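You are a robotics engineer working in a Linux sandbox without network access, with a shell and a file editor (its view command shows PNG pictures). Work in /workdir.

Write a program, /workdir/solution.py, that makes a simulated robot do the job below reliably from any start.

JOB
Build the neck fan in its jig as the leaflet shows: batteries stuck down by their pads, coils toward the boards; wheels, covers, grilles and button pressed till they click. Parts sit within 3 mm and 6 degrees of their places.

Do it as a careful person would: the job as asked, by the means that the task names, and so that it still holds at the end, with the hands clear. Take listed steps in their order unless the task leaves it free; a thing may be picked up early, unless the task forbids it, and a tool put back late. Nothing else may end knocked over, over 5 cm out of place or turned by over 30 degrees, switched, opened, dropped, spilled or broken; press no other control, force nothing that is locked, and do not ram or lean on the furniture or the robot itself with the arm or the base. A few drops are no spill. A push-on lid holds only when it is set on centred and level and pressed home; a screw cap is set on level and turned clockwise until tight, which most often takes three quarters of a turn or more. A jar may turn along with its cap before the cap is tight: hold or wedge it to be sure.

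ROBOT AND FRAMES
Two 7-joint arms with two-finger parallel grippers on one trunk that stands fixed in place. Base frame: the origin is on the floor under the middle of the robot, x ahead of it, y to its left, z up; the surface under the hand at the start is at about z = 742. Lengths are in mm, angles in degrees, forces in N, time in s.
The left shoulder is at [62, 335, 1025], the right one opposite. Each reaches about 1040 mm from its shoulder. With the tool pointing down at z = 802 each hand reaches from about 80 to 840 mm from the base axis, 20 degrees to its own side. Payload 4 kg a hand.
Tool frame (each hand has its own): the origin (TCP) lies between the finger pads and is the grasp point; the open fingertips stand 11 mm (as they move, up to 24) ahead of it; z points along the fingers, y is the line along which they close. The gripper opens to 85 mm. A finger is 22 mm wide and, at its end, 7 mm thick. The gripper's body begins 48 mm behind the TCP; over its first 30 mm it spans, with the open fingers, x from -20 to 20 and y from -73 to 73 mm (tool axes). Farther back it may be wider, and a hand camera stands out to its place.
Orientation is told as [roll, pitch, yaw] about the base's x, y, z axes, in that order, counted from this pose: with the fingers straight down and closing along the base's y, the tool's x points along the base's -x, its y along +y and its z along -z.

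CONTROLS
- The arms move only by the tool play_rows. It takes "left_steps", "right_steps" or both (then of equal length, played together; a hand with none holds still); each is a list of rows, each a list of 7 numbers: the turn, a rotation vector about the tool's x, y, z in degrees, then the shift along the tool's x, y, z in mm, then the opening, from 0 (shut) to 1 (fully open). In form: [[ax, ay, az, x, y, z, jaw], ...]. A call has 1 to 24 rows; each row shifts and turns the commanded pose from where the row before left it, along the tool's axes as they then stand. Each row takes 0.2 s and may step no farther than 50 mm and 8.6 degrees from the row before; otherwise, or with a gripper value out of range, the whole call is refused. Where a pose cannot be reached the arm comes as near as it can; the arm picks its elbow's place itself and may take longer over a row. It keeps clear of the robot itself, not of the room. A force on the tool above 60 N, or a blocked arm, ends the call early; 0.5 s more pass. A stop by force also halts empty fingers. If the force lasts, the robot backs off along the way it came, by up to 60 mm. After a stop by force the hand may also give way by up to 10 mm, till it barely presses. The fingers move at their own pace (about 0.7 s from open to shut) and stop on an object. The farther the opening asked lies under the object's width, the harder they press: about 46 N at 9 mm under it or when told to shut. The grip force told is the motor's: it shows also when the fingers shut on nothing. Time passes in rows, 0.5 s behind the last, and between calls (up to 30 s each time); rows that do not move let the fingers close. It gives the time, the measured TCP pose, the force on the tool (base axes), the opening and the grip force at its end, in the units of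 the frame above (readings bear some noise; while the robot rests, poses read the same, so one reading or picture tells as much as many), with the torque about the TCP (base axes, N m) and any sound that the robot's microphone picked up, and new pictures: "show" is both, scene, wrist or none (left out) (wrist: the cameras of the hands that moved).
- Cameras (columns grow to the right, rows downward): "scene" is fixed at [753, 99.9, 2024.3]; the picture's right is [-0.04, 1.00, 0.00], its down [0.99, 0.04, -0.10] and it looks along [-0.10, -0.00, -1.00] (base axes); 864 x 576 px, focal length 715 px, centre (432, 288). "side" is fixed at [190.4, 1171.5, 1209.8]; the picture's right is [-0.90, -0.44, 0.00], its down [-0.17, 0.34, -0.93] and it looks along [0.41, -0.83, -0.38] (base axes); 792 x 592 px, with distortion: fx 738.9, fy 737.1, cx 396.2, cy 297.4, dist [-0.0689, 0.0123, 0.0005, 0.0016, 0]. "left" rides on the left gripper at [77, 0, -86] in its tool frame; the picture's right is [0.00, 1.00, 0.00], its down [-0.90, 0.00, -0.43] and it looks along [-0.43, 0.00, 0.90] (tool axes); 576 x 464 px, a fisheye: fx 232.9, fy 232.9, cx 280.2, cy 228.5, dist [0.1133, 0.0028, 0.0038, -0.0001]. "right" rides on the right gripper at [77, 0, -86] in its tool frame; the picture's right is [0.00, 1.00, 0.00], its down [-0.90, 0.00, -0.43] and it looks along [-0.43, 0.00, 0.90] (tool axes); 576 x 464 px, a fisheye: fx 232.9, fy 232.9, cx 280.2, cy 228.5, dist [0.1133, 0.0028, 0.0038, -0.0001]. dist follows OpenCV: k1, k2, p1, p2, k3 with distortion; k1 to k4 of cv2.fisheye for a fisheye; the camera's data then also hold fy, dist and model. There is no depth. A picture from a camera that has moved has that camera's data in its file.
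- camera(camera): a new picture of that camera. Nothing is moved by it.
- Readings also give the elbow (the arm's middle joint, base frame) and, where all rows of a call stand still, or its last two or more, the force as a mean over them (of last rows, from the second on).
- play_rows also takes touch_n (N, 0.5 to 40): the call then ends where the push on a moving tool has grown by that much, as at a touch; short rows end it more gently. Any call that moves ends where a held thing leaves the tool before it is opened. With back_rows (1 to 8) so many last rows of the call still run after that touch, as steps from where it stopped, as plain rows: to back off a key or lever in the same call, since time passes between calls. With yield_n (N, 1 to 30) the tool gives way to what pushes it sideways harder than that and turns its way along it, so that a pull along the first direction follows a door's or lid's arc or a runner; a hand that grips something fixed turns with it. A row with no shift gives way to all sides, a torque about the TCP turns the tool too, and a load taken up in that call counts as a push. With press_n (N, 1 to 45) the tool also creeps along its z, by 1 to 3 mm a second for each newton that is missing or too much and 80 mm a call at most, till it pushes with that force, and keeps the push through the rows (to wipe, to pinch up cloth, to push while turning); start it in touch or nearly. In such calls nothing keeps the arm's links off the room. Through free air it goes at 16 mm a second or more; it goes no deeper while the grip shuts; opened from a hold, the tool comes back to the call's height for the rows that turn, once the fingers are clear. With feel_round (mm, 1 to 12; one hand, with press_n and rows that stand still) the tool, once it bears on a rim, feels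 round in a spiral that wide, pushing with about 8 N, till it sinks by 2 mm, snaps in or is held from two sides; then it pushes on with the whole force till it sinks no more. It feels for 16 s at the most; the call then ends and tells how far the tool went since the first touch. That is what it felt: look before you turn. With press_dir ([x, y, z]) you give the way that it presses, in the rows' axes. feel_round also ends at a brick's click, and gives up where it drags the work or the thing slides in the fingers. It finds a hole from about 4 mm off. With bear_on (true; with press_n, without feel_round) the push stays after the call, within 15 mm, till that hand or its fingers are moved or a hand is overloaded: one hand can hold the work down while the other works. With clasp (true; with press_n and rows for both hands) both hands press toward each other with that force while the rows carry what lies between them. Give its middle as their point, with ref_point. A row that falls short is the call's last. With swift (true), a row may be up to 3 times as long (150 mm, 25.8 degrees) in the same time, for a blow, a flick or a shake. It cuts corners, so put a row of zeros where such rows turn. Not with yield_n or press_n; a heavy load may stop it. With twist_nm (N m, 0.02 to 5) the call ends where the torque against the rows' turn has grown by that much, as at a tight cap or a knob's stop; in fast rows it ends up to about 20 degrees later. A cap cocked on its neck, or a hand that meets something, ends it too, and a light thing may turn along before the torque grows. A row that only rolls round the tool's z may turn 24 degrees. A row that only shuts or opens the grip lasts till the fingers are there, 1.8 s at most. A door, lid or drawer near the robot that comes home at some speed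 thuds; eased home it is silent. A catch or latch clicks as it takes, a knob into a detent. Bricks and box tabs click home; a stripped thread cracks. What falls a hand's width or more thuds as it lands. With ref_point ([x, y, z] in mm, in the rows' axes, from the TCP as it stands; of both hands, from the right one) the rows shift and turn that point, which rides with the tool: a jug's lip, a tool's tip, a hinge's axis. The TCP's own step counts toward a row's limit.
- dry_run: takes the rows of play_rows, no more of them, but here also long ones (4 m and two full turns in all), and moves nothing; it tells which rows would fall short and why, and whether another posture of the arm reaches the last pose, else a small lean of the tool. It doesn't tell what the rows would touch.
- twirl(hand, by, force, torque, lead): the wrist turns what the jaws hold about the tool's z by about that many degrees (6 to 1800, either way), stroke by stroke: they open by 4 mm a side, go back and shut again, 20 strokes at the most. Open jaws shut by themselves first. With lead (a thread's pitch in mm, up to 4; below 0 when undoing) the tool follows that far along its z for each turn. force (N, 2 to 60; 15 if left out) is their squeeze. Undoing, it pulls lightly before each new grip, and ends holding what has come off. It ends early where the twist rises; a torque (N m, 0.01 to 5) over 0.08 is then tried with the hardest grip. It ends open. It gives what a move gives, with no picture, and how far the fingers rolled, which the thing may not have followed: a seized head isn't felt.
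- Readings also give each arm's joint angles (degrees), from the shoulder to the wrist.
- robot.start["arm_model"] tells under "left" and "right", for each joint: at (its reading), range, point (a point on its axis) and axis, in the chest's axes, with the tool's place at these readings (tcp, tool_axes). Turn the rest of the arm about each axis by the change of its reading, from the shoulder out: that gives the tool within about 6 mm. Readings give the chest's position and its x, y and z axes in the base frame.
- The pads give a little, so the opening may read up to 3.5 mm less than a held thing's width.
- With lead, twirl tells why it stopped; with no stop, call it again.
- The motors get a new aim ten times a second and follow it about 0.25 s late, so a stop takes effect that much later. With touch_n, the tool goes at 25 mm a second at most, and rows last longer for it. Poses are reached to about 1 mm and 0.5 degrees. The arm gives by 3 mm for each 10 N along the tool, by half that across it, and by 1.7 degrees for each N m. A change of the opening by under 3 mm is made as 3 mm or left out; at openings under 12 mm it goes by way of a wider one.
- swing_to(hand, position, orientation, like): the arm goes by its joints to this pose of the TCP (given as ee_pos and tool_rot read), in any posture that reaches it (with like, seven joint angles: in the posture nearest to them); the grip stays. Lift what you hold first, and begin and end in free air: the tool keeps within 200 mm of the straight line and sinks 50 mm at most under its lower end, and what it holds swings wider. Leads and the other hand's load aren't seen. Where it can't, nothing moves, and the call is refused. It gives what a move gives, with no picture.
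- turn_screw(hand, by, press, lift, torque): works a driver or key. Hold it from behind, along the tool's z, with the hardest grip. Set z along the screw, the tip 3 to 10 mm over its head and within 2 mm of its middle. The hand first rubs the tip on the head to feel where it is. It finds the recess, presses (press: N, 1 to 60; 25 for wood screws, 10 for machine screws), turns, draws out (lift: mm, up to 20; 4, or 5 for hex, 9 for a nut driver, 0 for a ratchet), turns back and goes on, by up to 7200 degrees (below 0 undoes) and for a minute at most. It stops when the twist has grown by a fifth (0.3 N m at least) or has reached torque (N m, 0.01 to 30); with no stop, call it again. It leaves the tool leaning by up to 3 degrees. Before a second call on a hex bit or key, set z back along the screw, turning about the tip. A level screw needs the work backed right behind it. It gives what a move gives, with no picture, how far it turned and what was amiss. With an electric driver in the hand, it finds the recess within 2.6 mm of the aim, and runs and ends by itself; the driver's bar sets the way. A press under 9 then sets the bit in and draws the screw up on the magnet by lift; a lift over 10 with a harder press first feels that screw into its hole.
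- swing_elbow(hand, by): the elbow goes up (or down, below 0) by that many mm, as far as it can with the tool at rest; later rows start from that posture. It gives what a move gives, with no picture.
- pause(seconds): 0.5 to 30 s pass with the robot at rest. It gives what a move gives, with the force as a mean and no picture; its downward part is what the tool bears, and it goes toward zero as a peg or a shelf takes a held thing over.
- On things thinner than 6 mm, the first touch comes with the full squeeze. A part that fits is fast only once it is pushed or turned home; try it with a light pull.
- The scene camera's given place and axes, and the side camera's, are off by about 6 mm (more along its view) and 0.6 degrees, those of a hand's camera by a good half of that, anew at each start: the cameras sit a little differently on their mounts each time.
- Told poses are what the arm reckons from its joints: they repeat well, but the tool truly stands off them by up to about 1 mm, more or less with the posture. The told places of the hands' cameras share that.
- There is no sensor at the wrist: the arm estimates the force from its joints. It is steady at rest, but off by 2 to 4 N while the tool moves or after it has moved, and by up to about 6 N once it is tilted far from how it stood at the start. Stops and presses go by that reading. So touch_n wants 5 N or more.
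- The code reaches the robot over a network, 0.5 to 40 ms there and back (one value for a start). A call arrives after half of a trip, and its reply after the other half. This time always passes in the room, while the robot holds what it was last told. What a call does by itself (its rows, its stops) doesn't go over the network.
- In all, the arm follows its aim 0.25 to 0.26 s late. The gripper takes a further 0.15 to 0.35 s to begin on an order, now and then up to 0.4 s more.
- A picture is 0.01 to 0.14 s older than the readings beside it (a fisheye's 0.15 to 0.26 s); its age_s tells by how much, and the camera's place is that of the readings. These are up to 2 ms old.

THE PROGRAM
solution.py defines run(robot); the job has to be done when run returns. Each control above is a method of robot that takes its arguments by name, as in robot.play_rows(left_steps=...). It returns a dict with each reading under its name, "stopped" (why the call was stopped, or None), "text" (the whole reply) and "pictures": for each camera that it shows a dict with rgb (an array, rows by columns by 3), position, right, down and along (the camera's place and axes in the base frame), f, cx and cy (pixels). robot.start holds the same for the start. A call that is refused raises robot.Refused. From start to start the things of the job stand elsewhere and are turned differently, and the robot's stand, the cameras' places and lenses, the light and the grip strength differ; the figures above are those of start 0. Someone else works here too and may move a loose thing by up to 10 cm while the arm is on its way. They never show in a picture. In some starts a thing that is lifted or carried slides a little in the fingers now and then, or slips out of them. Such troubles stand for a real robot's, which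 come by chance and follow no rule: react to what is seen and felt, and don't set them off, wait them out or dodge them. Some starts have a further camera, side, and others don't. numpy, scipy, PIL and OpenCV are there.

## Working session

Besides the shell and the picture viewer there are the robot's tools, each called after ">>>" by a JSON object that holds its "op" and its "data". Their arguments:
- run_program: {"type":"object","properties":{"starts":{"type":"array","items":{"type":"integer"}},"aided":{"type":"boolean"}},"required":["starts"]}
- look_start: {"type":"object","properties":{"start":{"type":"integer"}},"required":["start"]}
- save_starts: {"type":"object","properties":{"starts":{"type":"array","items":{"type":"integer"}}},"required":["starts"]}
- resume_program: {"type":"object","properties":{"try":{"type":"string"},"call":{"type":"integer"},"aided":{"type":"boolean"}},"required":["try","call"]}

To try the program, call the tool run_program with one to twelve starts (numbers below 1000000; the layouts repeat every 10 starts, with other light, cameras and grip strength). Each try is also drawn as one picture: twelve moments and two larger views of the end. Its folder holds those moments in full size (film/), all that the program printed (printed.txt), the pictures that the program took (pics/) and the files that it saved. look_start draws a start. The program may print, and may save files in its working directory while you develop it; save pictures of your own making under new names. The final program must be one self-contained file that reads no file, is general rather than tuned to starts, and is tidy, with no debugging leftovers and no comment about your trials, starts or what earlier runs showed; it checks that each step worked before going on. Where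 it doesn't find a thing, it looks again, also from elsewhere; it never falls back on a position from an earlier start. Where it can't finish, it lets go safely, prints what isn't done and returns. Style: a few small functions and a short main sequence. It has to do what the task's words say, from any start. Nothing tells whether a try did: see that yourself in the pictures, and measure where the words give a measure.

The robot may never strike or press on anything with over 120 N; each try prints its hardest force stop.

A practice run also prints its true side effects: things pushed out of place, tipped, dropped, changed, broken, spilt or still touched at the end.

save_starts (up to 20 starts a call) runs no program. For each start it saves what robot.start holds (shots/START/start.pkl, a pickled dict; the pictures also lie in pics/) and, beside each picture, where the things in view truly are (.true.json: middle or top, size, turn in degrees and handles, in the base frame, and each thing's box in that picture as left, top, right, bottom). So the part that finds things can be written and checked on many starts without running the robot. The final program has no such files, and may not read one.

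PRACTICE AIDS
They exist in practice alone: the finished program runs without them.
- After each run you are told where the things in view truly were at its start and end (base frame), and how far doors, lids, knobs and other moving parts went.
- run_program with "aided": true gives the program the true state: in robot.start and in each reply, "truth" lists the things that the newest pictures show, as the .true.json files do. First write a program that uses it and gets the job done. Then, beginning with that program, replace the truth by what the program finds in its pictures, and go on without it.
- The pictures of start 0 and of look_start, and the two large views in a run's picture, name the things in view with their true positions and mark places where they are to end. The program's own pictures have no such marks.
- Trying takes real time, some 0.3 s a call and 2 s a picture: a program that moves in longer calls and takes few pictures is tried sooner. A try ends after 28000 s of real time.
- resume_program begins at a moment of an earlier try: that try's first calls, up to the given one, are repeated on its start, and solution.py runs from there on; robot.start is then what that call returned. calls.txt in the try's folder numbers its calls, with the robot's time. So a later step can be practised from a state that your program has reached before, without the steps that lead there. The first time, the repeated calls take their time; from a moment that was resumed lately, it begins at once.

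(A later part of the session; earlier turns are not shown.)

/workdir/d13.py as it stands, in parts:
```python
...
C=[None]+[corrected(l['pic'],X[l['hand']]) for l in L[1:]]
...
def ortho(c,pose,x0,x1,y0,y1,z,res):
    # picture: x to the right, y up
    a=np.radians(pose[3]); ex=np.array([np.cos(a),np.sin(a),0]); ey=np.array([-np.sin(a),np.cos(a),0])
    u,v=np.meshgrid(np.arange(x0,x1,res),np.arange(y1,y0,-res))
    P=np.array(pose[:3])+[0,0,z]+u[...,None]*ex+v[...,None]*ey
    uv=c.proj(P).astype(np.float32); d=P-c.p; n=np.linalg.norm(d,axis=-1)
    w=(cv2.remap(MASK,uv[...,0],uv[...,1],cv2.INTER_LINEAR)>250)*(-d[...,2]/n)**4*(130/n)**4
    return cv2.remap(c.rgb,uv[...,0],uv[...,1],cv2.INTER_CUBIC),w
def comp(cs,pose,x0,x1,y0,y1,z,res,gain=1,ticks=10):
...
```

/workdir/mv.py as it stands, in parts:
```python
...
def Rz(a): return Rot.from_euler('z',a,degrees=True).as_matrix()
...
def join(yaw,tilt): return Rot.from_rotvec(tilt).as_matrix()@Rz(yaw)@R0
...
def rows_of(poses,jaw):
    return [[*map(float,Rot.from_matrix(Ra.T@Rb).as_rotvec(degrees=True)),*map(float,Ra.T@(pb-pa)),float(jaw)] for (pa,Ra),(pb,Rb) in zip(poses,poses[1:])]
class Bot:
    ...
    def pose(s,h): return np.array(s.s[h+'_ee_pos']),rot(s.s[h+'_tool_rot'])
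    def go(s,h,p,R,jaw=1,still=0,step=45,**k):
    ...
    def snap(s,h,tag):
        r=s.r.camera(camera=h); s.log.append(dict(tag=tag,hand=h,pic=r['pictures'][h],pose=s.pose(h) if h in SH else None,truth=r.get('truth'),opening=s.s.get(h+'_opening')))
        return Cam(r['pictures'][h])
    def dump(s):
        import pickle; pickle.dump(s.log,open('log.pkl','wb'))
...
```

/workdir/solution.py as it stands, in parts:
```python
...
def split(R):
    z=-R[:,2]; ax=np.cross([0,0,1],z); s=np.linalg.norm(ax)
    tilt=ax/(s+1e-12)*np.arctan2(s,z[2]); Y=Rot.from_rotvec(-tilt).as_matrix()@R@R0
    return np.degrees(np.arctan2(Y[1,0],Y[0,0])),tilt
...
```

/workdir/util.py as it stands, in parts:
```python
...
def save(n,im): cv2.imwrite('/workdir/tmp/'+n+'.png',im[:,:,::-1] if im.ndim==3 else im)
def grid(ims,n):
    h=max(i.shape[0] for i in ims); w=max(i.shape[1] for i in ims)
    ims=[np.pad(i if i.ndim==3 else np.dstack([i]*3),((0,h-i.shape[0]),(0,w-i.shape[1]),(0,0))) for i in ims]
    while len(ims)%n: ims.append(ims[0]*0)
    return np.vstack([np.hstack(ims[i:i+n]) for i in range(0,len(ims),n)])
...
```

View /workdir/tmp/a.png

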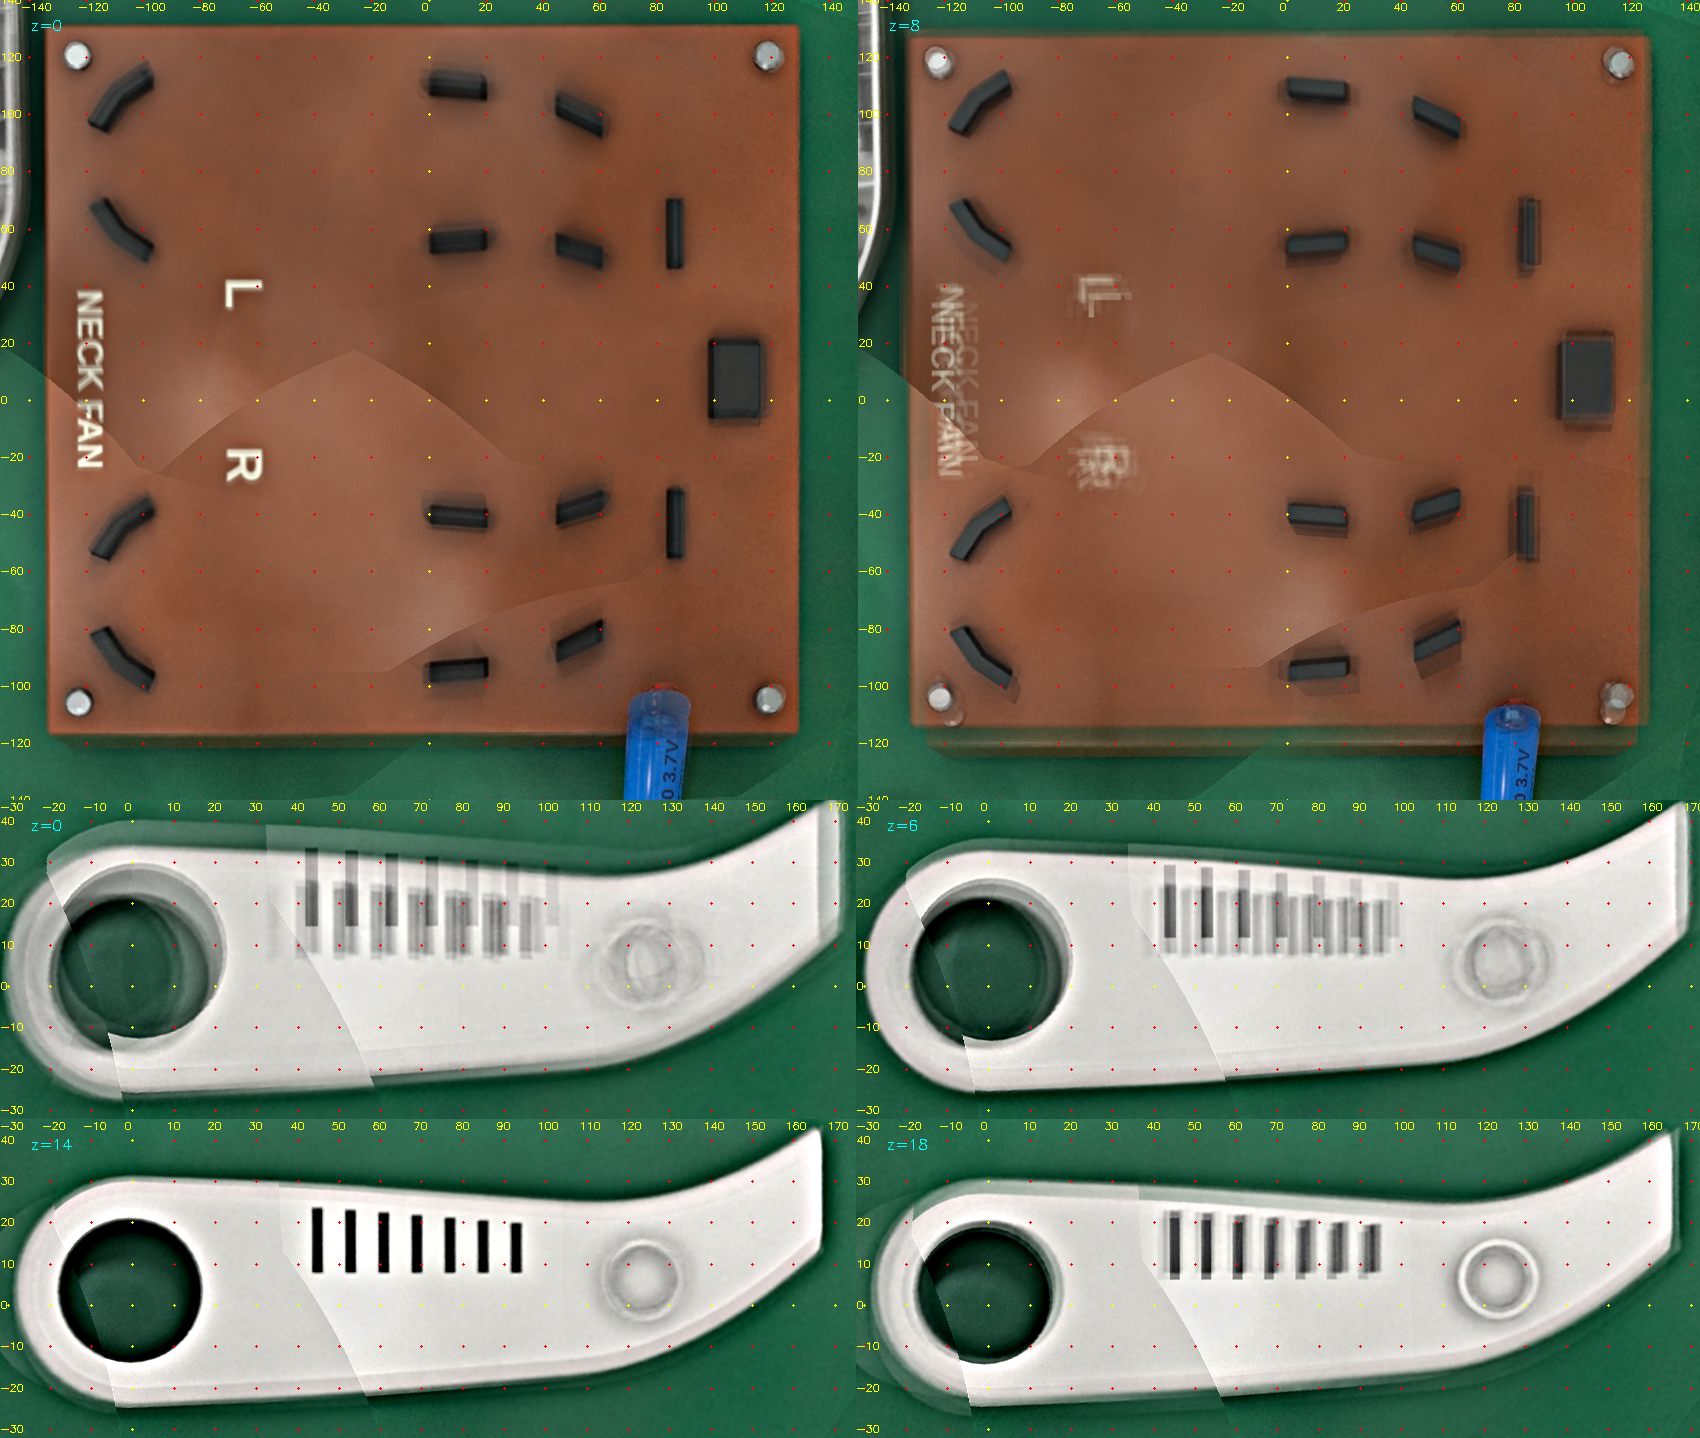

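View /workdir/tmp/b.png

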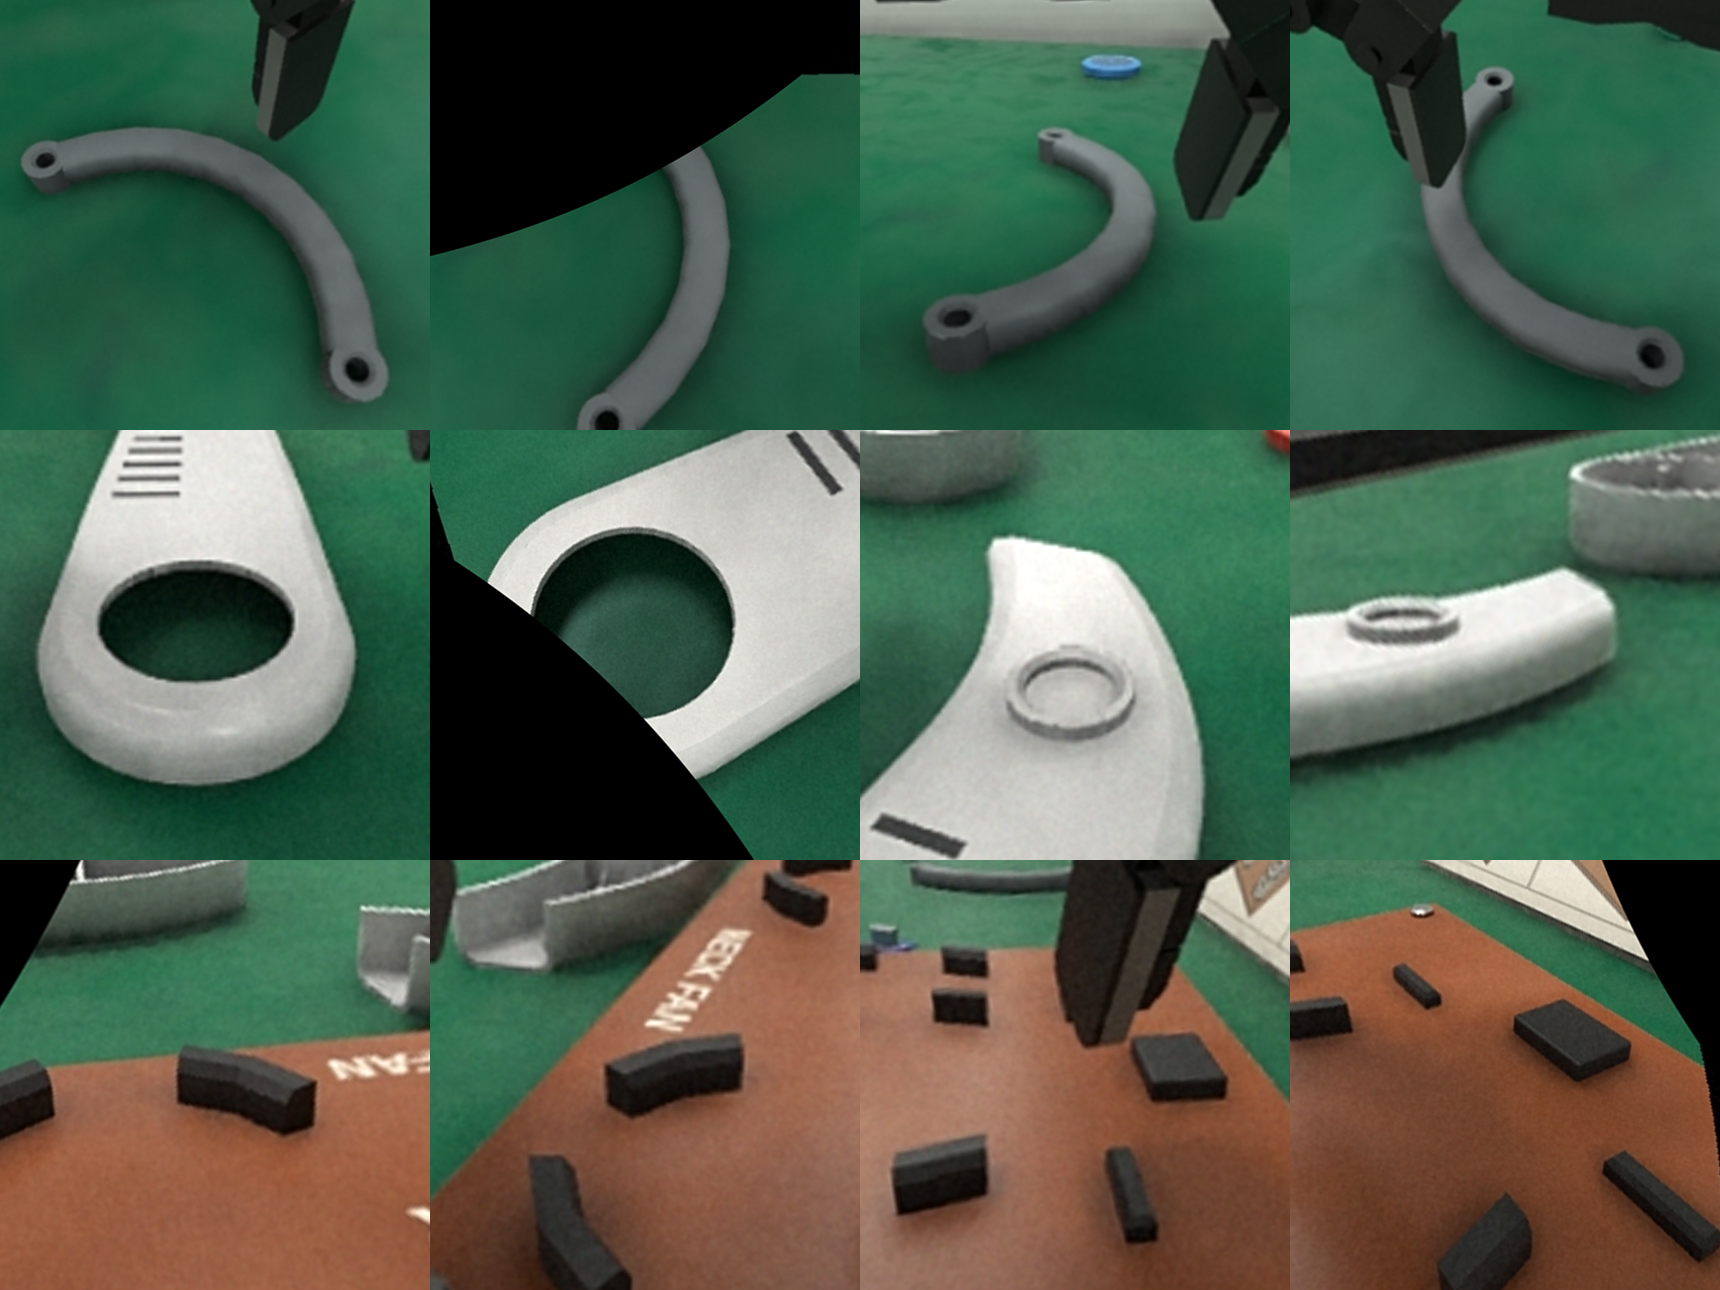

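```bash
cd /workdir && cat geo.py mv.py > solution.py; cat >> solution.py <<'E'
def run(robot):
    b=Bot(robot); Z=743; h='right'
    out=open('out.txt','w')
    b.go('right',[520,-400,820],join(150,[0,0,0]))
    S={'c':b.pose(h)}
    def mv(tag,d,yaw=0,jaw=1,still=0,n=1,**k):
        p,R=S['c']; P=[(p+np.array(d)*u,Rz(yaw*u)@R) for u in np.linspace(0,1,n+1)]
        b.s=robot.play_rows(right_steps=rows_of(P,jaw)+[[0]*6+[jaw]]*still,**k); S['c']=P[-1]; rep(tag)
    def rep(tag):
        q,Q=b.pose(h); p,R=S['c']
        print(tag,'err',np.round(q-p,1),np.round(Rot.from_matrix(Q@R.T).as_rotvec(degrees=True),1),'z',round(q[2]-Z,1),'F',b.s[h+'_ft_force'],b.s[h+'_opening'],b.s['stopped'],b.s['t'],file=out)
    mv('zero',[0,0,0]); b.s=robot.pause(seconds=2); rep('pause')
    for d in ([40,0,0],[-40,0,0],[0,40,0],[0,-40,0],[0,0,-20],[0,0,20]): mv(str(d),d)
    b.s=robot.pause(seconds=1); rep('pause')
    for d in ([.3,0,0],)*4+([-.3,0,0],)*4+([0,.3,0],)*3+([0,-.3,0],)*3: mv(str(d),d)
    mv('yaw',[0,0,0],.3); mv('yaw',[0,0,0],.3)
    mv('down',[0,0,-40],n=4)
    for w in (85,60,42,20,13,6,0):
        mv(f'jaw{w}',[0,0,0],jaw=w/85); b.snap(h,'jaw')
        mv('touch',[0,0,-32],jaw=w/85,n=16,touch_n=6)
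        if w==85: print(b.s['text'],list(b.s),file=out)
        q,Q=b.pose(h); S['c']=(np.array([*S['c'][0][:2],q[2]]),S['c'][1])
        b.s=robot.pause(seconds=.5); rep('  pause')
        if w in(0,13):
            mv('  in',[0,0,-2],jaw=w/85,n=2); mv('  in',[0,0,-3],jaw=w/85,n=2)
            mv('  press',[0,0,0],jaw=w/85,n=8,press_n=40); print(b.s['text'][-400:],file=out)
            mv('  zero',[0,0,0],jaw=w/85)
        mv('  up',[0,0,Z+37-S['c'][0][2]],jaw=w/85)
    b.dump()
E
```

```text
(no output)
```

>>> {"op": "run_program", "data": {"starts": [13]}}

```text
start 13: the program ran to its end; ended at 80 s after 71 calls; force stops 0; side effects: none; picture: runs/005_start13/film.png
truly, at the start (base frame, mm): left bare shell middle [476.0, 27.0, 754.0], turned -171.0 degrees; blower motor middle [627.0, 367.0, 750.0], turned 133.0 degrees; window plate middle [522.0, 430.0, 748.0], turned 82.0 degrees; padded battery middle [668.0, -307.0, 752.0], turned 59.0 degrees; charging board middle [655.0, 103.0, 748.0], turned -35.0 degrees; right bare shell middle [388.0, -191.0, 754.0], turned 0.0 degrees; blower motor middle [606.0, -471.0, 750.0], turned -168.0 degrees; window plate middle [695.0, -529.0, 748.0], turned -178.0 degrees; padded battery middle [738.0, -215.0, 759.0], turned 91.0 degrees; control board middle [731.0, -315.0, 748.0], turned 169.0 degrees; neck band middle [717.0, 252.0, 749.0], turned -174.0 degrees; blower wheel middle [690.0, 471.0, 749.0], turned 141.0 degrees; left shell cover middle [481.0, 257.0, 750.0], turned -102.0 degrees; blue intake grille middle [932.0, 283.0, 747.0], turned 26.0 degrees; blower wheel middle [815.0, -329.0, 749.0], turned -97.0 degrees; right shell cover middle [391.0, -434.0, 752.0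], turned -30.0 degrees
truly, at the end (base frame, mm): left bare shell middle [476.0, 27.0, 754.0], turned -171.0 degrees; blower motor middle [627.0, 367.0, 750.0], turned 133.0 degrees; window plate middle [522.0, 430.0, 748.0], turned 82.0 degrees; padded battery middle [668.0, -307.0, 752.0], turned 59.0 degrees; charging board middle [655.0, 103.0, 748.0], turned -35.0 degrees; right bare shell middle [388.0, -191.0, 754.0], turned 0.0 degrees; blower motor middle [606.0, -471.0, 750.0], turned -168.0 degrees; window plate middle [695.0, -529.0, 748.0], turned -178.0 degrees; padded battery middle [738.0, -215.0, 759.0], turned 91.0 degrees; control board middle [731.0, -315.0, 748.0], turned 169.0 degrees; neck band middle [717.0, 252.0, 749.0], turned -174.0 degrees; blower wheel middle [690.0, 471.0, 749.0], turned 141.0 degrees; left shell cover middle [481.0, 257.0, 750.0], turned -102.0 degrees; blue intake grille middle [932.0, 283.0, 747.0], turned 26.0 degrees; blower wheel middle [815.0, -329.0, 749.0], turned -97.0 degrees; right shell cover middle [391.0, -434.0, 752.0], turned -30.0 degrees
go right [ 520. -400.  820.] [  0.   0. 150.] err [ 0.1  0.1 -0.8] [ 0.3 -0.1 -0.1] F [-0.6, -0.3, -0.8] [-11.  37.  -3. 100.   2.  42. -23.] None 6.9
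```

```bash
cd /workdir && cat runs/005*/out.txt
```

```text
zero err [-0.1 -0.1  0.4] [-0.   0.   0.2] z 76.6 F [-0.6, -0.1, -0.6] 85.1 None 7.6
pause err [-0.1 -0.1  0.4] [-0.   0.   0.2] z 76.6 F [-0.7, -0.1, -0.6] 85.1 None 10.1
[40, 0, 0] err [-0.2  0.2  0.5] [-0.   0.1  0.1] z 76.7 F [-2.4, -1.9, -1.0] 85.1 None 10.8
[-40, 0, 0] err [-0.2  0.6  1.4] [-0.  -0.2  0.2] z 77.6 F [-1.7, -1.2, -1.0] 85.1 None 11.6
[0, 40, 0] err [ 0.1  0.8 -0.1] [-0.3 -0.1  0.1] z 76.1 F [-1.2, -1.8, -1.9] 85.1 None 12.5
[0, -40, 0] err [0.1 0.8 0. ] [-0.1 -0.   0.1] z 76.2 F [-1.2, -0.9, -1.0] 85.1 None 13.2
[0, 0, -20] err [0.3 0.1 0.4] [-0.2  0.   0. ] z 56.6 F [-1.7, -1.1, -0.3] 85.1 None 13.9
[0, 0, 20] err [-0.1 -0.2  0.9] [-0.3 -0.1  0.1] z 77.1 F [-1.8, -1.4, -1.3] 85.1 None 14.6
pause err [-0.1 -0.1  0.4] [-0.2  0.   0.1] z 76.6 F [-1.9, -1.2, -1.3] 85.1 None 16.1
[0.3, 0, 0] err [-0.3 -0.1  0.5] [-0.3 -0.1  0.1] z 76.7 F [-1.9, -1.3, -1.3] 85.1 None 16.9
[0.3, 0, 0] err [ 0.4 -0.2  0.6] [-0.2  0.   0.1] z 76.8 F [-2.3, -1.2, -0.8] 85.1 None 17.6
[0.3, 0, 0] err [ 0.1 -0.2  0.5] [-0.2  0.   0.1] z 76.7 F [-2.3, -1.3, -0.7] 85.1 None 18.3
[0.3, 0, 0] err [-0.2 -0.2  0.6] [-0.3 -0.1  0.1] z 76.8 F [-2.2, -1.4, -0.6] 85.1 None 19.0
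[-0.3, 0, 0] err [ 0.1 -0.2  0.6] [-0.3 -0.1  0.1] z 76.8 F [-2.3, -1.3, -0.7] 85.1 None 19.7
[-0.3, 0, 0] err [ 0.4 -0.2  0.6] [-0.3 -0.1  0.1] z 76.8 F [-2.3, -1.2, -0.8] 85.1 None 20.4
[-0.3, 0, 0] err [-0.3  0.1  0.5] [-0.3 -0.1  0.1] z 76.7 F [-2.1, -1.3, -1.0] 85.1 None 21.1
[-0.3, 0, 0] err [0.  0.1 0.6] [-0.3 -0.1  0.1] z 76.8 F [-2.2, -1.2, -0.9] 85.1 None 21.9
[0, 0.3, 0] err [-0.1 -0.2  0.5] [-0.3 -0.1  0.1] z 76.7 F [-2.2, -1.3, -0.9] 85.1 None 22.6
[0, 0.3, 0] err [0.3 0.6 0.3] [-0.3 -0.1  0.1] z 76.5 F [-2.4, -1.3, -1.2] 85.1 None 23.3
[0, 0.3, 0] err [0.3 0.2 0.3] [-0.3 -0.1  0.1] z 76.5 F [-2.3, -1.3, -1.2] 85.1 None 24.0
[0, -0.3, 0] err [0.3 0.5 0.3] [-0.3 -0.1  0.1] z 76.5 F [-2.3, -1.4, -1.3] 85.1 None 24.7
[0, -0.3, 0] err [-0.1 -0.4  0.4] [-0.3 -0.1  0.1] z 76.6 F [-2.3, -1.2, -1.6] 85.1 None 25.4
[0, -0.3, 0] err [-0.1  0.   0.4] [-0.3 -0.1  0.1] z 76.6 F [-2.3, -1.4, -1.5] 85.1 None 26.2
yaw err [-0.1 -0.1  0.5] [-0.3 -0.1  0.3] z 76.7 F [-2.1, -1.3, -1.2] 85.1 None 26.9
yaw err [-0.1  0.   0.4] [-0.3 -0.1 -0. ] z 76.6 F [-2.1, -1.3, -1.2] 85.1 None 27.6
down err [-0.1 -0.7  0.3] [-0.2  0.   0. ] z 36.5 F [-1.3, -1.5, -0.9] 85.1 None 28.9
jaw85 err [-0.3 -0.6  0.3] [-0.3 -0.1 -0. ] z 36.5 F [-1.4, -1.5, -1.0] 85.1 None 29.6
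touch err [-0.5 -0.1  6.4] [-0.3  0.1 -0.1] z 10.6 F [-1.6, -2.7, 0.9] 85.1 stopped in row 16 (right hand): the force on the tool changed by as much as was asked; the commanded pose now lies on the row's line, as far along as the tool got 33.4
t: 33.4
left_ee_pos: [524.1, 143.2, 1014.7]
left_tool_rot: [0.0, 0.0, 0.0]
left_ft_force: [0.0, -0.2, 0.3]
left_moment: [-0.03, 0.01, 0.19]
left_opening: 85.1
left_grasp_force: 0.0
left_joint angles: [1.1, 32.0, -36.0, 75.1, 18.5, 78.7, 143.5]
left_elbow: [280.1, 332.0, 1384.1]
right_ee_pos: [519.6, -400.0, 753.6]
right_tool_rot: [0.0, 0.0, 150.4]
right_ft_force: [-1.6, -2.7, 0.9]
right_moment: [0.29, -0.21, 0.06]
right_opening: 85.1
right_grasp_force: 0.3
right_joint angles: [-10.6, 44.3, -2.7, 102.7, 3.3, 33.1, -23.7]
right_elbow: [348.0, -388.9, 1325.9]
right joints allow a turn about the tool's z of: [210.0, -250.0]
chest position: [-0.1, -0.1, 1024.8]
chest axes: [[1.0, 0.0, 0.0], [0.0, 1.0, 0.0], [0.0, 0.0, 1.0]]
stopped in row 16 (right hand): the force on the tool changed by as much as was asked; the commanded pose now lies on the row's line, as far along as the tool got ['stopped', 'text', 't', 'left_ee_pos', 'left_tool_rot', 'left_ft_force', 'left_moment', 'left_opening', 'left_grasp_force', 'left_joint angles', 'left_elbow', 'right_ee_pos', 'right_tool_rot', 'right_ft_force', 'right_moment', 'right_opening', 'right_grasp_force', 'right_joint angles', 'right_elbow', "right joints allow a turn about the tool's z of", 'chest position', 'chest axes', 'stopped in row 16 (right hand)', 'pictures']
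  pause err [-0.5 -0.1  0.1] [-0.3 -0.1 -0.1] z 10.7 F [-1.8, -2.8, 0.6] 85.1 None 34.4
  up err [-0.8 -0.1 -0.5] [-0.3 -0.1 -0. ] z 36.5 F [-3.3, -1.4, 0.3] 85.1 None 35.1
jaw60 err [-0.2  0.1  0. ] [-0.3 -0.1 -0. ] z 37.0 F [-3.3, -1.1, 0.5] 60.5 None 36.2
touch err [ 0.   0.1 13.7] [-0.2  0.   0. ] z 18.7 F [-0.9, -3.0, 1.5] 60.5 stopped in row 11 (right hand): the force on the tool changed by as much as was asked; the commanded pose now lies on the row's line, as far along as the tool got 38.9
  pause err [0.  0.2 0.1] [-0.3 -0.1 -0. ] z 18.8 F [-0.9, -2.8, 1.1] 60.5 None 40.0
  up err [-0.3  0.   0.5] [-0.3 -0.1 -0. ] z 37.5 F [-0.5, -2.3, -0.5] 60.2 None 40.7
jaw42 err [-0.1  0.1 -0.7] [-0.3 -0.1 -0. ] z 36.3 F [0.1, -2.5, -0.6] 42.2 None 41.8
touch err [-0.3  0.4 17. ] [-0.3 -0.1 -0. ] z 22.0 F [-2.1, -2.0, 0.9] 42.2 stopped in row 10 (right hand): the force on the tool changed by as much as was asked; the commanded pose now lies on the row's line, as far along as the tool got 44.4
  pause err [0.  0.4 0. ] [-0.3 -0.1 -0. ] z 22.0 F [-1.7, -2.1, 0.2] 42.2 None 45.4
  up err [-0.1  0.  -0.3] [-0.3 -0.1 -0. ] z 36.7 F [-1.8, -1.3, -1.6] 42.2 None 46.2
jaw20 err [-0.2  0.  -0.4] [-0.3 -0.1 -0. ] z 36.6 F [-1.8, -1.4, -1.7] 20.5 None 47.3
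touch err [-0.5  0.1 18.8] [-0.3 -0.1 -0. ] z 23.8 F [-1.0, -2.3, 0.9] 20.5 stopped in row 9 (right hand): the force on the tool changed by as much as was asked; the commanded pose now lies on the row's line, as far along as the tool got 49.7
  pause err [-0.3  0.1  0. ] [-0.3 -0.1 -0. ] z 23.8 F [-1.0, -2.3, 0.1] 20.5 None 50.7
  up err [ 0.  -0.1  0.1] [-0.3 -0.1 -0. ] z 37.1 F [-1.5, -0.4, -1.1] 20.5 None 51.4
jaw13 err [ 0.  -0.1  0. ] [-0.3 -0.1 -0. ] z 37.0 F [-1.4, -0.2, -1.3] 13.1 None 52.5
touch err [-0.7  0.1 19. ] [-0.3 -0.1 -0. ] z 24.0 F [-0.6, -1.2, -0.3] 13.1 stopped in row 10 (right hand): the force on the tool changed by as much as was asked; the commanded pose now lies on the row's line, as far along as the tool got 55.0
  pause err [-0.5  0.1  0. ] [-0.3 -0.1 -0. ] z 24.0 F [-0.2, -1.2, -1.1] 13.1 None 56.0
  in err [-0.5  0.1  2. ] [-0.3 -0.1 -0. ] z 24.0 F [-1.2, -1.2, 3.1] 13.1 None 56.9
  in err [-0.5  0.1  4.9] [-0.3 -0.1 -0. ] z 23.9 F [-2.9, -1.1, 9.0] 13.1 None 57.8
  press err [-0.3  0.4  4.8] [-0.4  0.  -0. ] z 23.8 F [-11.2, 0.0, 39.1] 14.1 None 59.9
9.1]
right_mean force: [-10.1, -0.09, 35.2]
right_moment: [0.12, 0.35, 0.05]
right_opening: 14.1
right_grasp_force: 3.1
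right_joint angles: [-10.2, 42.9, -2.2, 102.3, 2.7, 34.9, -23.2]
right_elbow: [341.2, -386.1, 1333.0]
right joints allow a turn about the tool's z of: [210.0, -250.0]
chest position: [-0.9, 0.5, 1024.8]
chest axes: [[1.0, 0.0, 0.0009], [0.0, 1.0, -0.0006], [-0.0009, 0.0006, 1.0]]
  zero err [-0.3  0.4  4.8] [-0.4  0.  -0. ] z 23.8 F [-11.1, 0.0, 39.2] 14.1 None 60.7
  up err [  0.4   0.2 -13. ] [-0.3 -0.2 -0. ] z 24.0 F [-0.6, -1.4, 5.0] 13.1 None 61.4
jaw6 err [  0.7  -0.1 -13.1] [-0.3 -0.1 -0. ] z 23.9 F [-2.3, -1.4, 6.4] 6.4 None 66.9
touch err [ 0.3  0.  18.9] [-0.3  0.1  0. ] z 23.9 F [-0.8, -1.1, 0.0] 6.4 stopped in row 3 (right hand): the force on the tool changed by as much as was asked; the commanded pose now lies on the row's line, as far along as the tool got 68.1
  pause err [0.4 0.  0. ] [-0.2  0.1  0. ] z 23.9 F [-0.9, -0.9, -0.6] 6.1 None 69.1
  up err [-0.1  0.2  0.3] [-0.2  0.   0. ] z 37.3 F [-0.8, -1.0, -0.4] 6.1 None 70.0
jaw0 err [ 0.1  0.2 -0.8] [-0.2  0.   0. ] z 36.2 F [-0.1, -1.2, 0.0] 0.0 None 71.1
touch err [ 0.3  0.  18.6] [-0.3  0.1  0. ] z 23.6 F [-2.3, -0.7, 0.6] 0.0 stopped in row 9 (right hand): the force on the tool changed by as much as was asked; the commanded pose now lies on the row's line, as far along as the tool got 73.5
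  pause err [ 0.4 -0.1  0. ] [-0.2  0.   0. ] z 23.6 F [-2.4, -0.4, -0.1] 0.0 None 74.6
  in err [ 0.4 -0.1  2. ] [-0.2  0.   0. ] z 23.6 F [-3.3, -0.5, 3.9] 0.0 None 75.5
  in err [ 0.4 -0.1  5. ] [-0.2  0.   0. ] z 23.6 F [-5.3, -0.4, 10.0] 0.0 None 76.4
  press err [ 0.4 -0.1  4.9] [-0.3 -0.1 -0. ] z 23.5 F [-13.6, 0.5, 39.7] 0.0 None 78.5
39.7]
right_mean force: [-12.52, 0.3, 35.61]
right_moment: [0.03, 0.0, 0.04]
right_opening: 0.0
right_grasp_force: 36.0
right_joint angles: [-10.2, 43.0, -2.1, 102.1, 2.3, 34.9, -22.7]
right_elbow: [341.1, -386.1, 1333.0]
right joints allow a turn about the tool's z of: [210.0, -250.0]
chest position: [-1.0, 0.5, 1024.8]
chest axes: [[1.0, 0.0, 0.0009], [0.0, 1.0, -0.0006], [-0.0009, 0.0006, 1.0]]
  zero err [ 0.4 -0.1  4.9] [-0.3 -0.1 -0. ] z 23.5 F [-13.7, 0.4, 39.7] 0.0 None 79.2
  up err [  0.8  -0.1 -13.4] [-0.2  0.  -0.1] z 23.6 F [-2.2, -1.5, 5.2] 0.0 None 80.0
```

```bash
cd /workdir && mkdir -p src
cat > src/a_geometry.py <<'E'
"""Builds the neck fan in its jig, step by step as the leaflet shows.

Lengths are in mm and angles in degrees. Poses are 4 x 4 matrices in the base frame.
"""
import itertools
from dataclasses import dataclass, field

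import cv2
import numpy as np
from scipy.ndimage import gaussian_filter1d, map_coordinates
from scipy.optimize import least_squares
from scipy.spatial.transform import Rotation


class Trouble(Exception):
    """A step did not work."""


# ---------------------------------------------------------------- geometry

def frame(position=(0, 0, 0), turn=(0, 0, 0)):
    """The pose with this origin and this rotation vector."""
    pose = np.eye(4)
    pose[:3, :3] = Rotation.from_rotvec(turn, degrees=True).as_matrix()
    pose[:3, 3] = position
    return pose


def flat(x=0, y=0, z=0, yaw=0):
    return frame((x, y, z), (0, 0, yaw))


def inverse(pose):
    return np.linalg.inv(pose)


def apply(pose, points):
    return np.asarray(points, float) @ pose[:3, :3].T + pose[:3, 3]


def turn_of(pose):
    return Rotation.from_matrix(pose[:3, :3]).as_rotvec(degrees=True)


def yaw_of(pose):
    return np.degrees(np.arctan2(pose[1, 0] - pose[0, 1], pose[0, 0] + pose[1, 1]))


def tilt_of(pose):
    return np.degrees(np.arccos(np.clip(pose[2, 2], -1, 1)))


def wrap(angle):
    return (angle + 180) % 360 - 180


def length(vectors):
    return np.linalg.norm(vectors, axis=-1)


def unit(vectors):
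    return vectors / (length(vectors)[..., None] + 1e-12)


DOWN = frame(turn=(0, 180, 0))  # the tool with its fingers down, closing along y


def tip_reach(opening):
    """How far the fingertips stand ahead of the TCP."""
    return np.sqrt(57.15 ** 2 - (opening / 2 - 5.5) ** 2) - 33.05


E
cat > src/b_camera.py <<'E'
# ---------------------------------------------------------------- pictures

LIGHT, RED, BLUE, YELLOW, GREEN = range(5)


class View:
    """A picture with its camera; for a hand camera also with the tool's pose and opening."""

    def __init__(self, picture, mount=np.eye(4), tool=None, opening=None):
        u, _, v = np.linalg.svd(np.array([picture[k] for k in ("right", "down", "along")]).T)
        self.told = frame(picture["position"])
        self.told[:3, :3] = u @ v
        self.pose = self.told @ mount
        self.focal = np.array([picture["f"], picture.get("fy", picture["f"])])
        self.centre = np.array([picture["cx"], picture["cy"]])
        self.fisheye = picture["dist"] if picture.get("model") == "fisheye" else None
        self.rgb, self.tool, self.opening = picture["rgb"], tool, opening
        r, g, b = cv2.split(cv2.GaussianBlur(self.rgb.astype(np.float32), (0, 0), 0.6))
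        self.channels = [np.minimum(np.minimum(r, g), b), r - g, b - (r + g) / 2,
                         np.minimum(r, g) - b, g - (r + b) / 2]

    def project(self, points):
        p = (points - self.pose[:3, 3]) @ self.pose[:3, :3]
        if self.fisheye is None:
            return p[..., :2] / p[..., 2:] * self.focal + self.centre
        angle = np.arctan2(length(p[..., :2]), p[..., 2])
        radius = angle * np.polyval([*self.fisheye[::-1], 1], angle ** 2)
        return unit(p[..., :2]) * radius[..., None] * self.focal + self.centre

    def sees(self, points):
        """Which points are in the picture and not behind the camera's own gripper."""
        pixels = self.project(points)
        seen = np.all((pixels > 3) & (pixels < np.array(self.rgb.shape[1::-1]) - 4), axis=-1)
        if self.tool is None:
            return seen
        seen &= length(pixels - self.centre) < 1.18 * self.focal[0]
        eye = apply(inverse(self.tool), self.pose[:3, 3])
        ray = apply(inverse(self.tool), points) - eye
        half, tip = self.opening / 2, tip_reach(self.opening)
        fingers = [(x, half - 1, half + 9, tip + 1) for x in (11.5, 4, -4, -11)]
        for x, inner, outer, end in fingers + [(11.5, half, half + 17, tip - 12), (15, half - 6, 80, tip - 36),
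                                               (20, 0, 80, tip - 57)]:
            share = (x - eye[0]) / np.minimum(ray[..., 0], -1e-6)
            y, z = np.abs(eye[1] + share * ray[..., 1]), eye[2] + share * ray[..., 2]
            seen &= ~((share < 1.01) & (y >= inner) & (y < outer) & (z < end))
        return seen

    def sample(self, channel, pixels):
        """Each row of pixels, read from its own channel."""
        values = np.zeros(pixels.shape[:-1])
        for c in np.unique(channel):
            at = pixels[channel == c]
            values[channel == c] = map_coordinates(self.channels[c], [at[..., 1], at[..., 0]], order=1, mode="nearest")
        return values


E
cat > tmp/m1.py <<'E'
import sys; sys.path.insert(0,'/workdir')
from d13 import *
from scipy.ndimage import map_coordinates as mc, gaussian_filter1d as gf
def plain(cs,pose,x0,x1,y0,y1,z,res):
    A=[ortho(c,pose,x0,x1,y0,y1,z,res) for c in cs]
    return (sum(a*w[...,None] for a,w in A)/(sum(w for a,w in A)[...,None]+1e-9))
for cs,pose,sg in [(C[26:45],[393.5,-259.2,743,90],1),(C[159:180],[471.5,96,743,-81],-1)]:
  for it in range(3):
    im=plain(cs,pose,-40,180,-50,50,22,.2).min(2)
    S=lambda x,y: mc(im,[(50-y)/.2,(x+40)/.2],order=1)
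    def ridge(p,n,R=5):
        t=np.arange(-R,R,.05); v=S(p[0]+n[0]*t,p[1]+n[1]*t); d=gf(v,5,order=1)
        k=np.argmax(np.minimum(d[:-40],-d[40:])); a=max(k-10,0)+np.argmax(d[max(k-10,0):k+10]); b=k+30+np.argmin(d[k+30:k+50]); return t[a],t[b]
    A=np.radians(np.arange(0,360,10)); r=np.array([ridge(27.5*np.array([np.cos(a),np.sin(a)]),(np.cos(a),np.sin(a))) for a in A])+27.5
    M=np.c_[np.cos(A),np.sin(A),A*0+1]; f=least_squares(lambda x:M@x-r[:,0],[0,0,26],loss='cauchy',f_scale=.2).x
    xs=np.arange(40,95,5); mid=np.array([(np.mean(ridge((x,27.5-x*.066),(0,1)))-np.mean(ridge((x,-27.5+x*.066),(0,-1))))/2 for x in xs])
    a=np.radians(pose[3]); pose[0]+=f[0]*np.cos(a)-f[1]*np.sin(a); pose[1]+=f[0]*np.sin(a)+f[1]*np.cos(a); pose[3]+=np.degrees(np.median((mid-f[1])/xs))
  print(np.array(pose),f,np.median(r,0))
  for x in [20,40,60,80,90,100,104,112,115,120,125,130,135,140,145,150,155,160,165]:
    yc=max(0,x-105)**2*.0063; w=27.5-x*.07
    u=yc+w+np.array(ridge((x,sg*(yc+w)),(0,sg))); l=yc-w-np.array(ridge((x,sg*(yc-w)),(0,-sg)))
    print(x,u,l,np.array([(u[1]+l[1])/2,(u[1]-l[1])/2]))
  print('bulk',108+np.array(ridge((108,0),(1,0))))
E
python3 tmp/m1.py
python3 -c "
from d13 import *
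a=[comp(C[140:152],(717,252,743,-174),-75,75,-32,32,z,.175,2) for z in (6,12)]
b=[comp(C[91:99],(731,-315,743,169),-17,17,-17,17,z,.08,1.5,5) for z in (1.6,9.6)]+[comp(C[152:159],(655,103,743,-35),-17,17,-17,17,z,.08,1.5,5) for z in (1.6,9.6)]
c=[comp(C[77:84],(695,-529,743,-178),-30,30,-30,30,1.6,.141,1.5),comp(C[84:91],(668,-307,743,59),-40,40,-20,20,10.3,.094,1.5),comp(C[70:77],(606,-471,743,0),-15,15,-15,15,9.5,.0706,1.5,5)]
save('a',grid([grid(a,2),grid(b,4),np.hstack([i[:424] for i in c])],1))
"
```

```text
[ 393.79 -259.16  743.     90.32] [ 0.01  0.03 26.34] [26.37 28.45]
20 [25.65 27.8 ] [-25.5  -27.65] [ 0.07 27.72]
40 [24.8 26.9] [-24.6 -26.8] [ 0.05 26.85]
60 [23.35 25.55] [-23.35 -25.55] [ 0.   25.55]
80 [21.8 24. ] [-21.85 -23.95] [ 0.02 23.97]
90 [20.95 23.2 ] [-21.1 -23.2] [ 0.  23.2]
100 [20.15 22.35] [-20.25 -22.45] [-0.05 22.4 ]
104 [19.82 22.07] [-19.97 -22.12] [-0.03 22.09]
112 [19.42 21.67] [-19.15 -21.3 ] [ 0.18 21.48]
115 [19.38 21.63] [-18.57 -20.72] [ 0.45 21.17]
120 [19.57 21.92] [-17.43 -19.63] [ 1.14 20.77]
125 [20.12 22.42] [-15.93 -18.13] [ 2.15 20.27]
130 [20.94 23.24] [-13.96 -16.26] [ 3.49 19.75]
135 [22.12 24.47] [-11.68 -14.03] [ 5.22 19.25]
140 [23.67 25.92] [ -9.13 -11.58] [ 7.17 18.75]
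145 [25.38 27.88] [-6.22 -8.67] [ 9.61 18.27]
150 [27.51 30.11] [-2.94 -5.39] [12.36 17.75]
155 [29.95 32.45] [ 0.6  -1.95] [15.25 17.2 ]
160 [32.71 35.36] [4.56 2.11] [18.73 16.62]
165 [35.73 38.58] [8.83 6.28] [22.43 16.15]
bulk [107.25 108.45]
[471.23  96.57 743.   -81.44] [ 0.  -0.  26.4] [26.4  28.65]
20 [25.7  27.95] [-25.6 -27.9] [ 0.03 27.92]
40 [24.8 27.1] [-24.75 -27.  ] [ 0.05 27.05]
60 [22.95 25.8 ] [-23.4  -25.75] [ 0.03 25.77]
80 [21.5  24.35] [-21.85 -24.15] [ 0.1  24.25]
90 [21.05 23.35] [-21.05 -23.35] [ 0.   23.35]
100 [20.2 22.6] [-20.25 -22.5 ] [ 0.05 22.55]
104 [19.92 22.27] [-19.92 -22.22] [ 0.03 22.24]
112 [19.47 21.77] [-19.05 -21.4 ] [ 0.18 21.58]
115 [19.43 21.78] [-18.52 -20.92] [ 0.43 21.35]
120 [19.57 21.92] [-17.38 -19.78] [ 1.07 20.85]
125 [20.12 22.37] [-15.88 -18.28] [ 2.04 20.32]
130 [20.94 23.29] [-13.96 -16.41] [ 3.44 19.85]
135 [22.12 24.47] [-11.73 -14.18] [ 5.15 19.32]
140 [23.62 25.97] [ -9.18 -11.63] [ 7.17 18.8 ]
145 [25.33 27.83] [-6.32 -8.77] [ 9.53 18.3 ]
150 [27.56 30.21] [-3.09 -5.54] [12.33 17.87]
155 [30.   32.75] [ 0.5  -1.95] [15.4  17.35]
160 [32.86 35.56] [4.41 1.96] [18.76 16.8 ]
165 [35.93 38.83] [8.83 6.23] [22.53 16.3 ]
bulk [107.55 108.75]
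```

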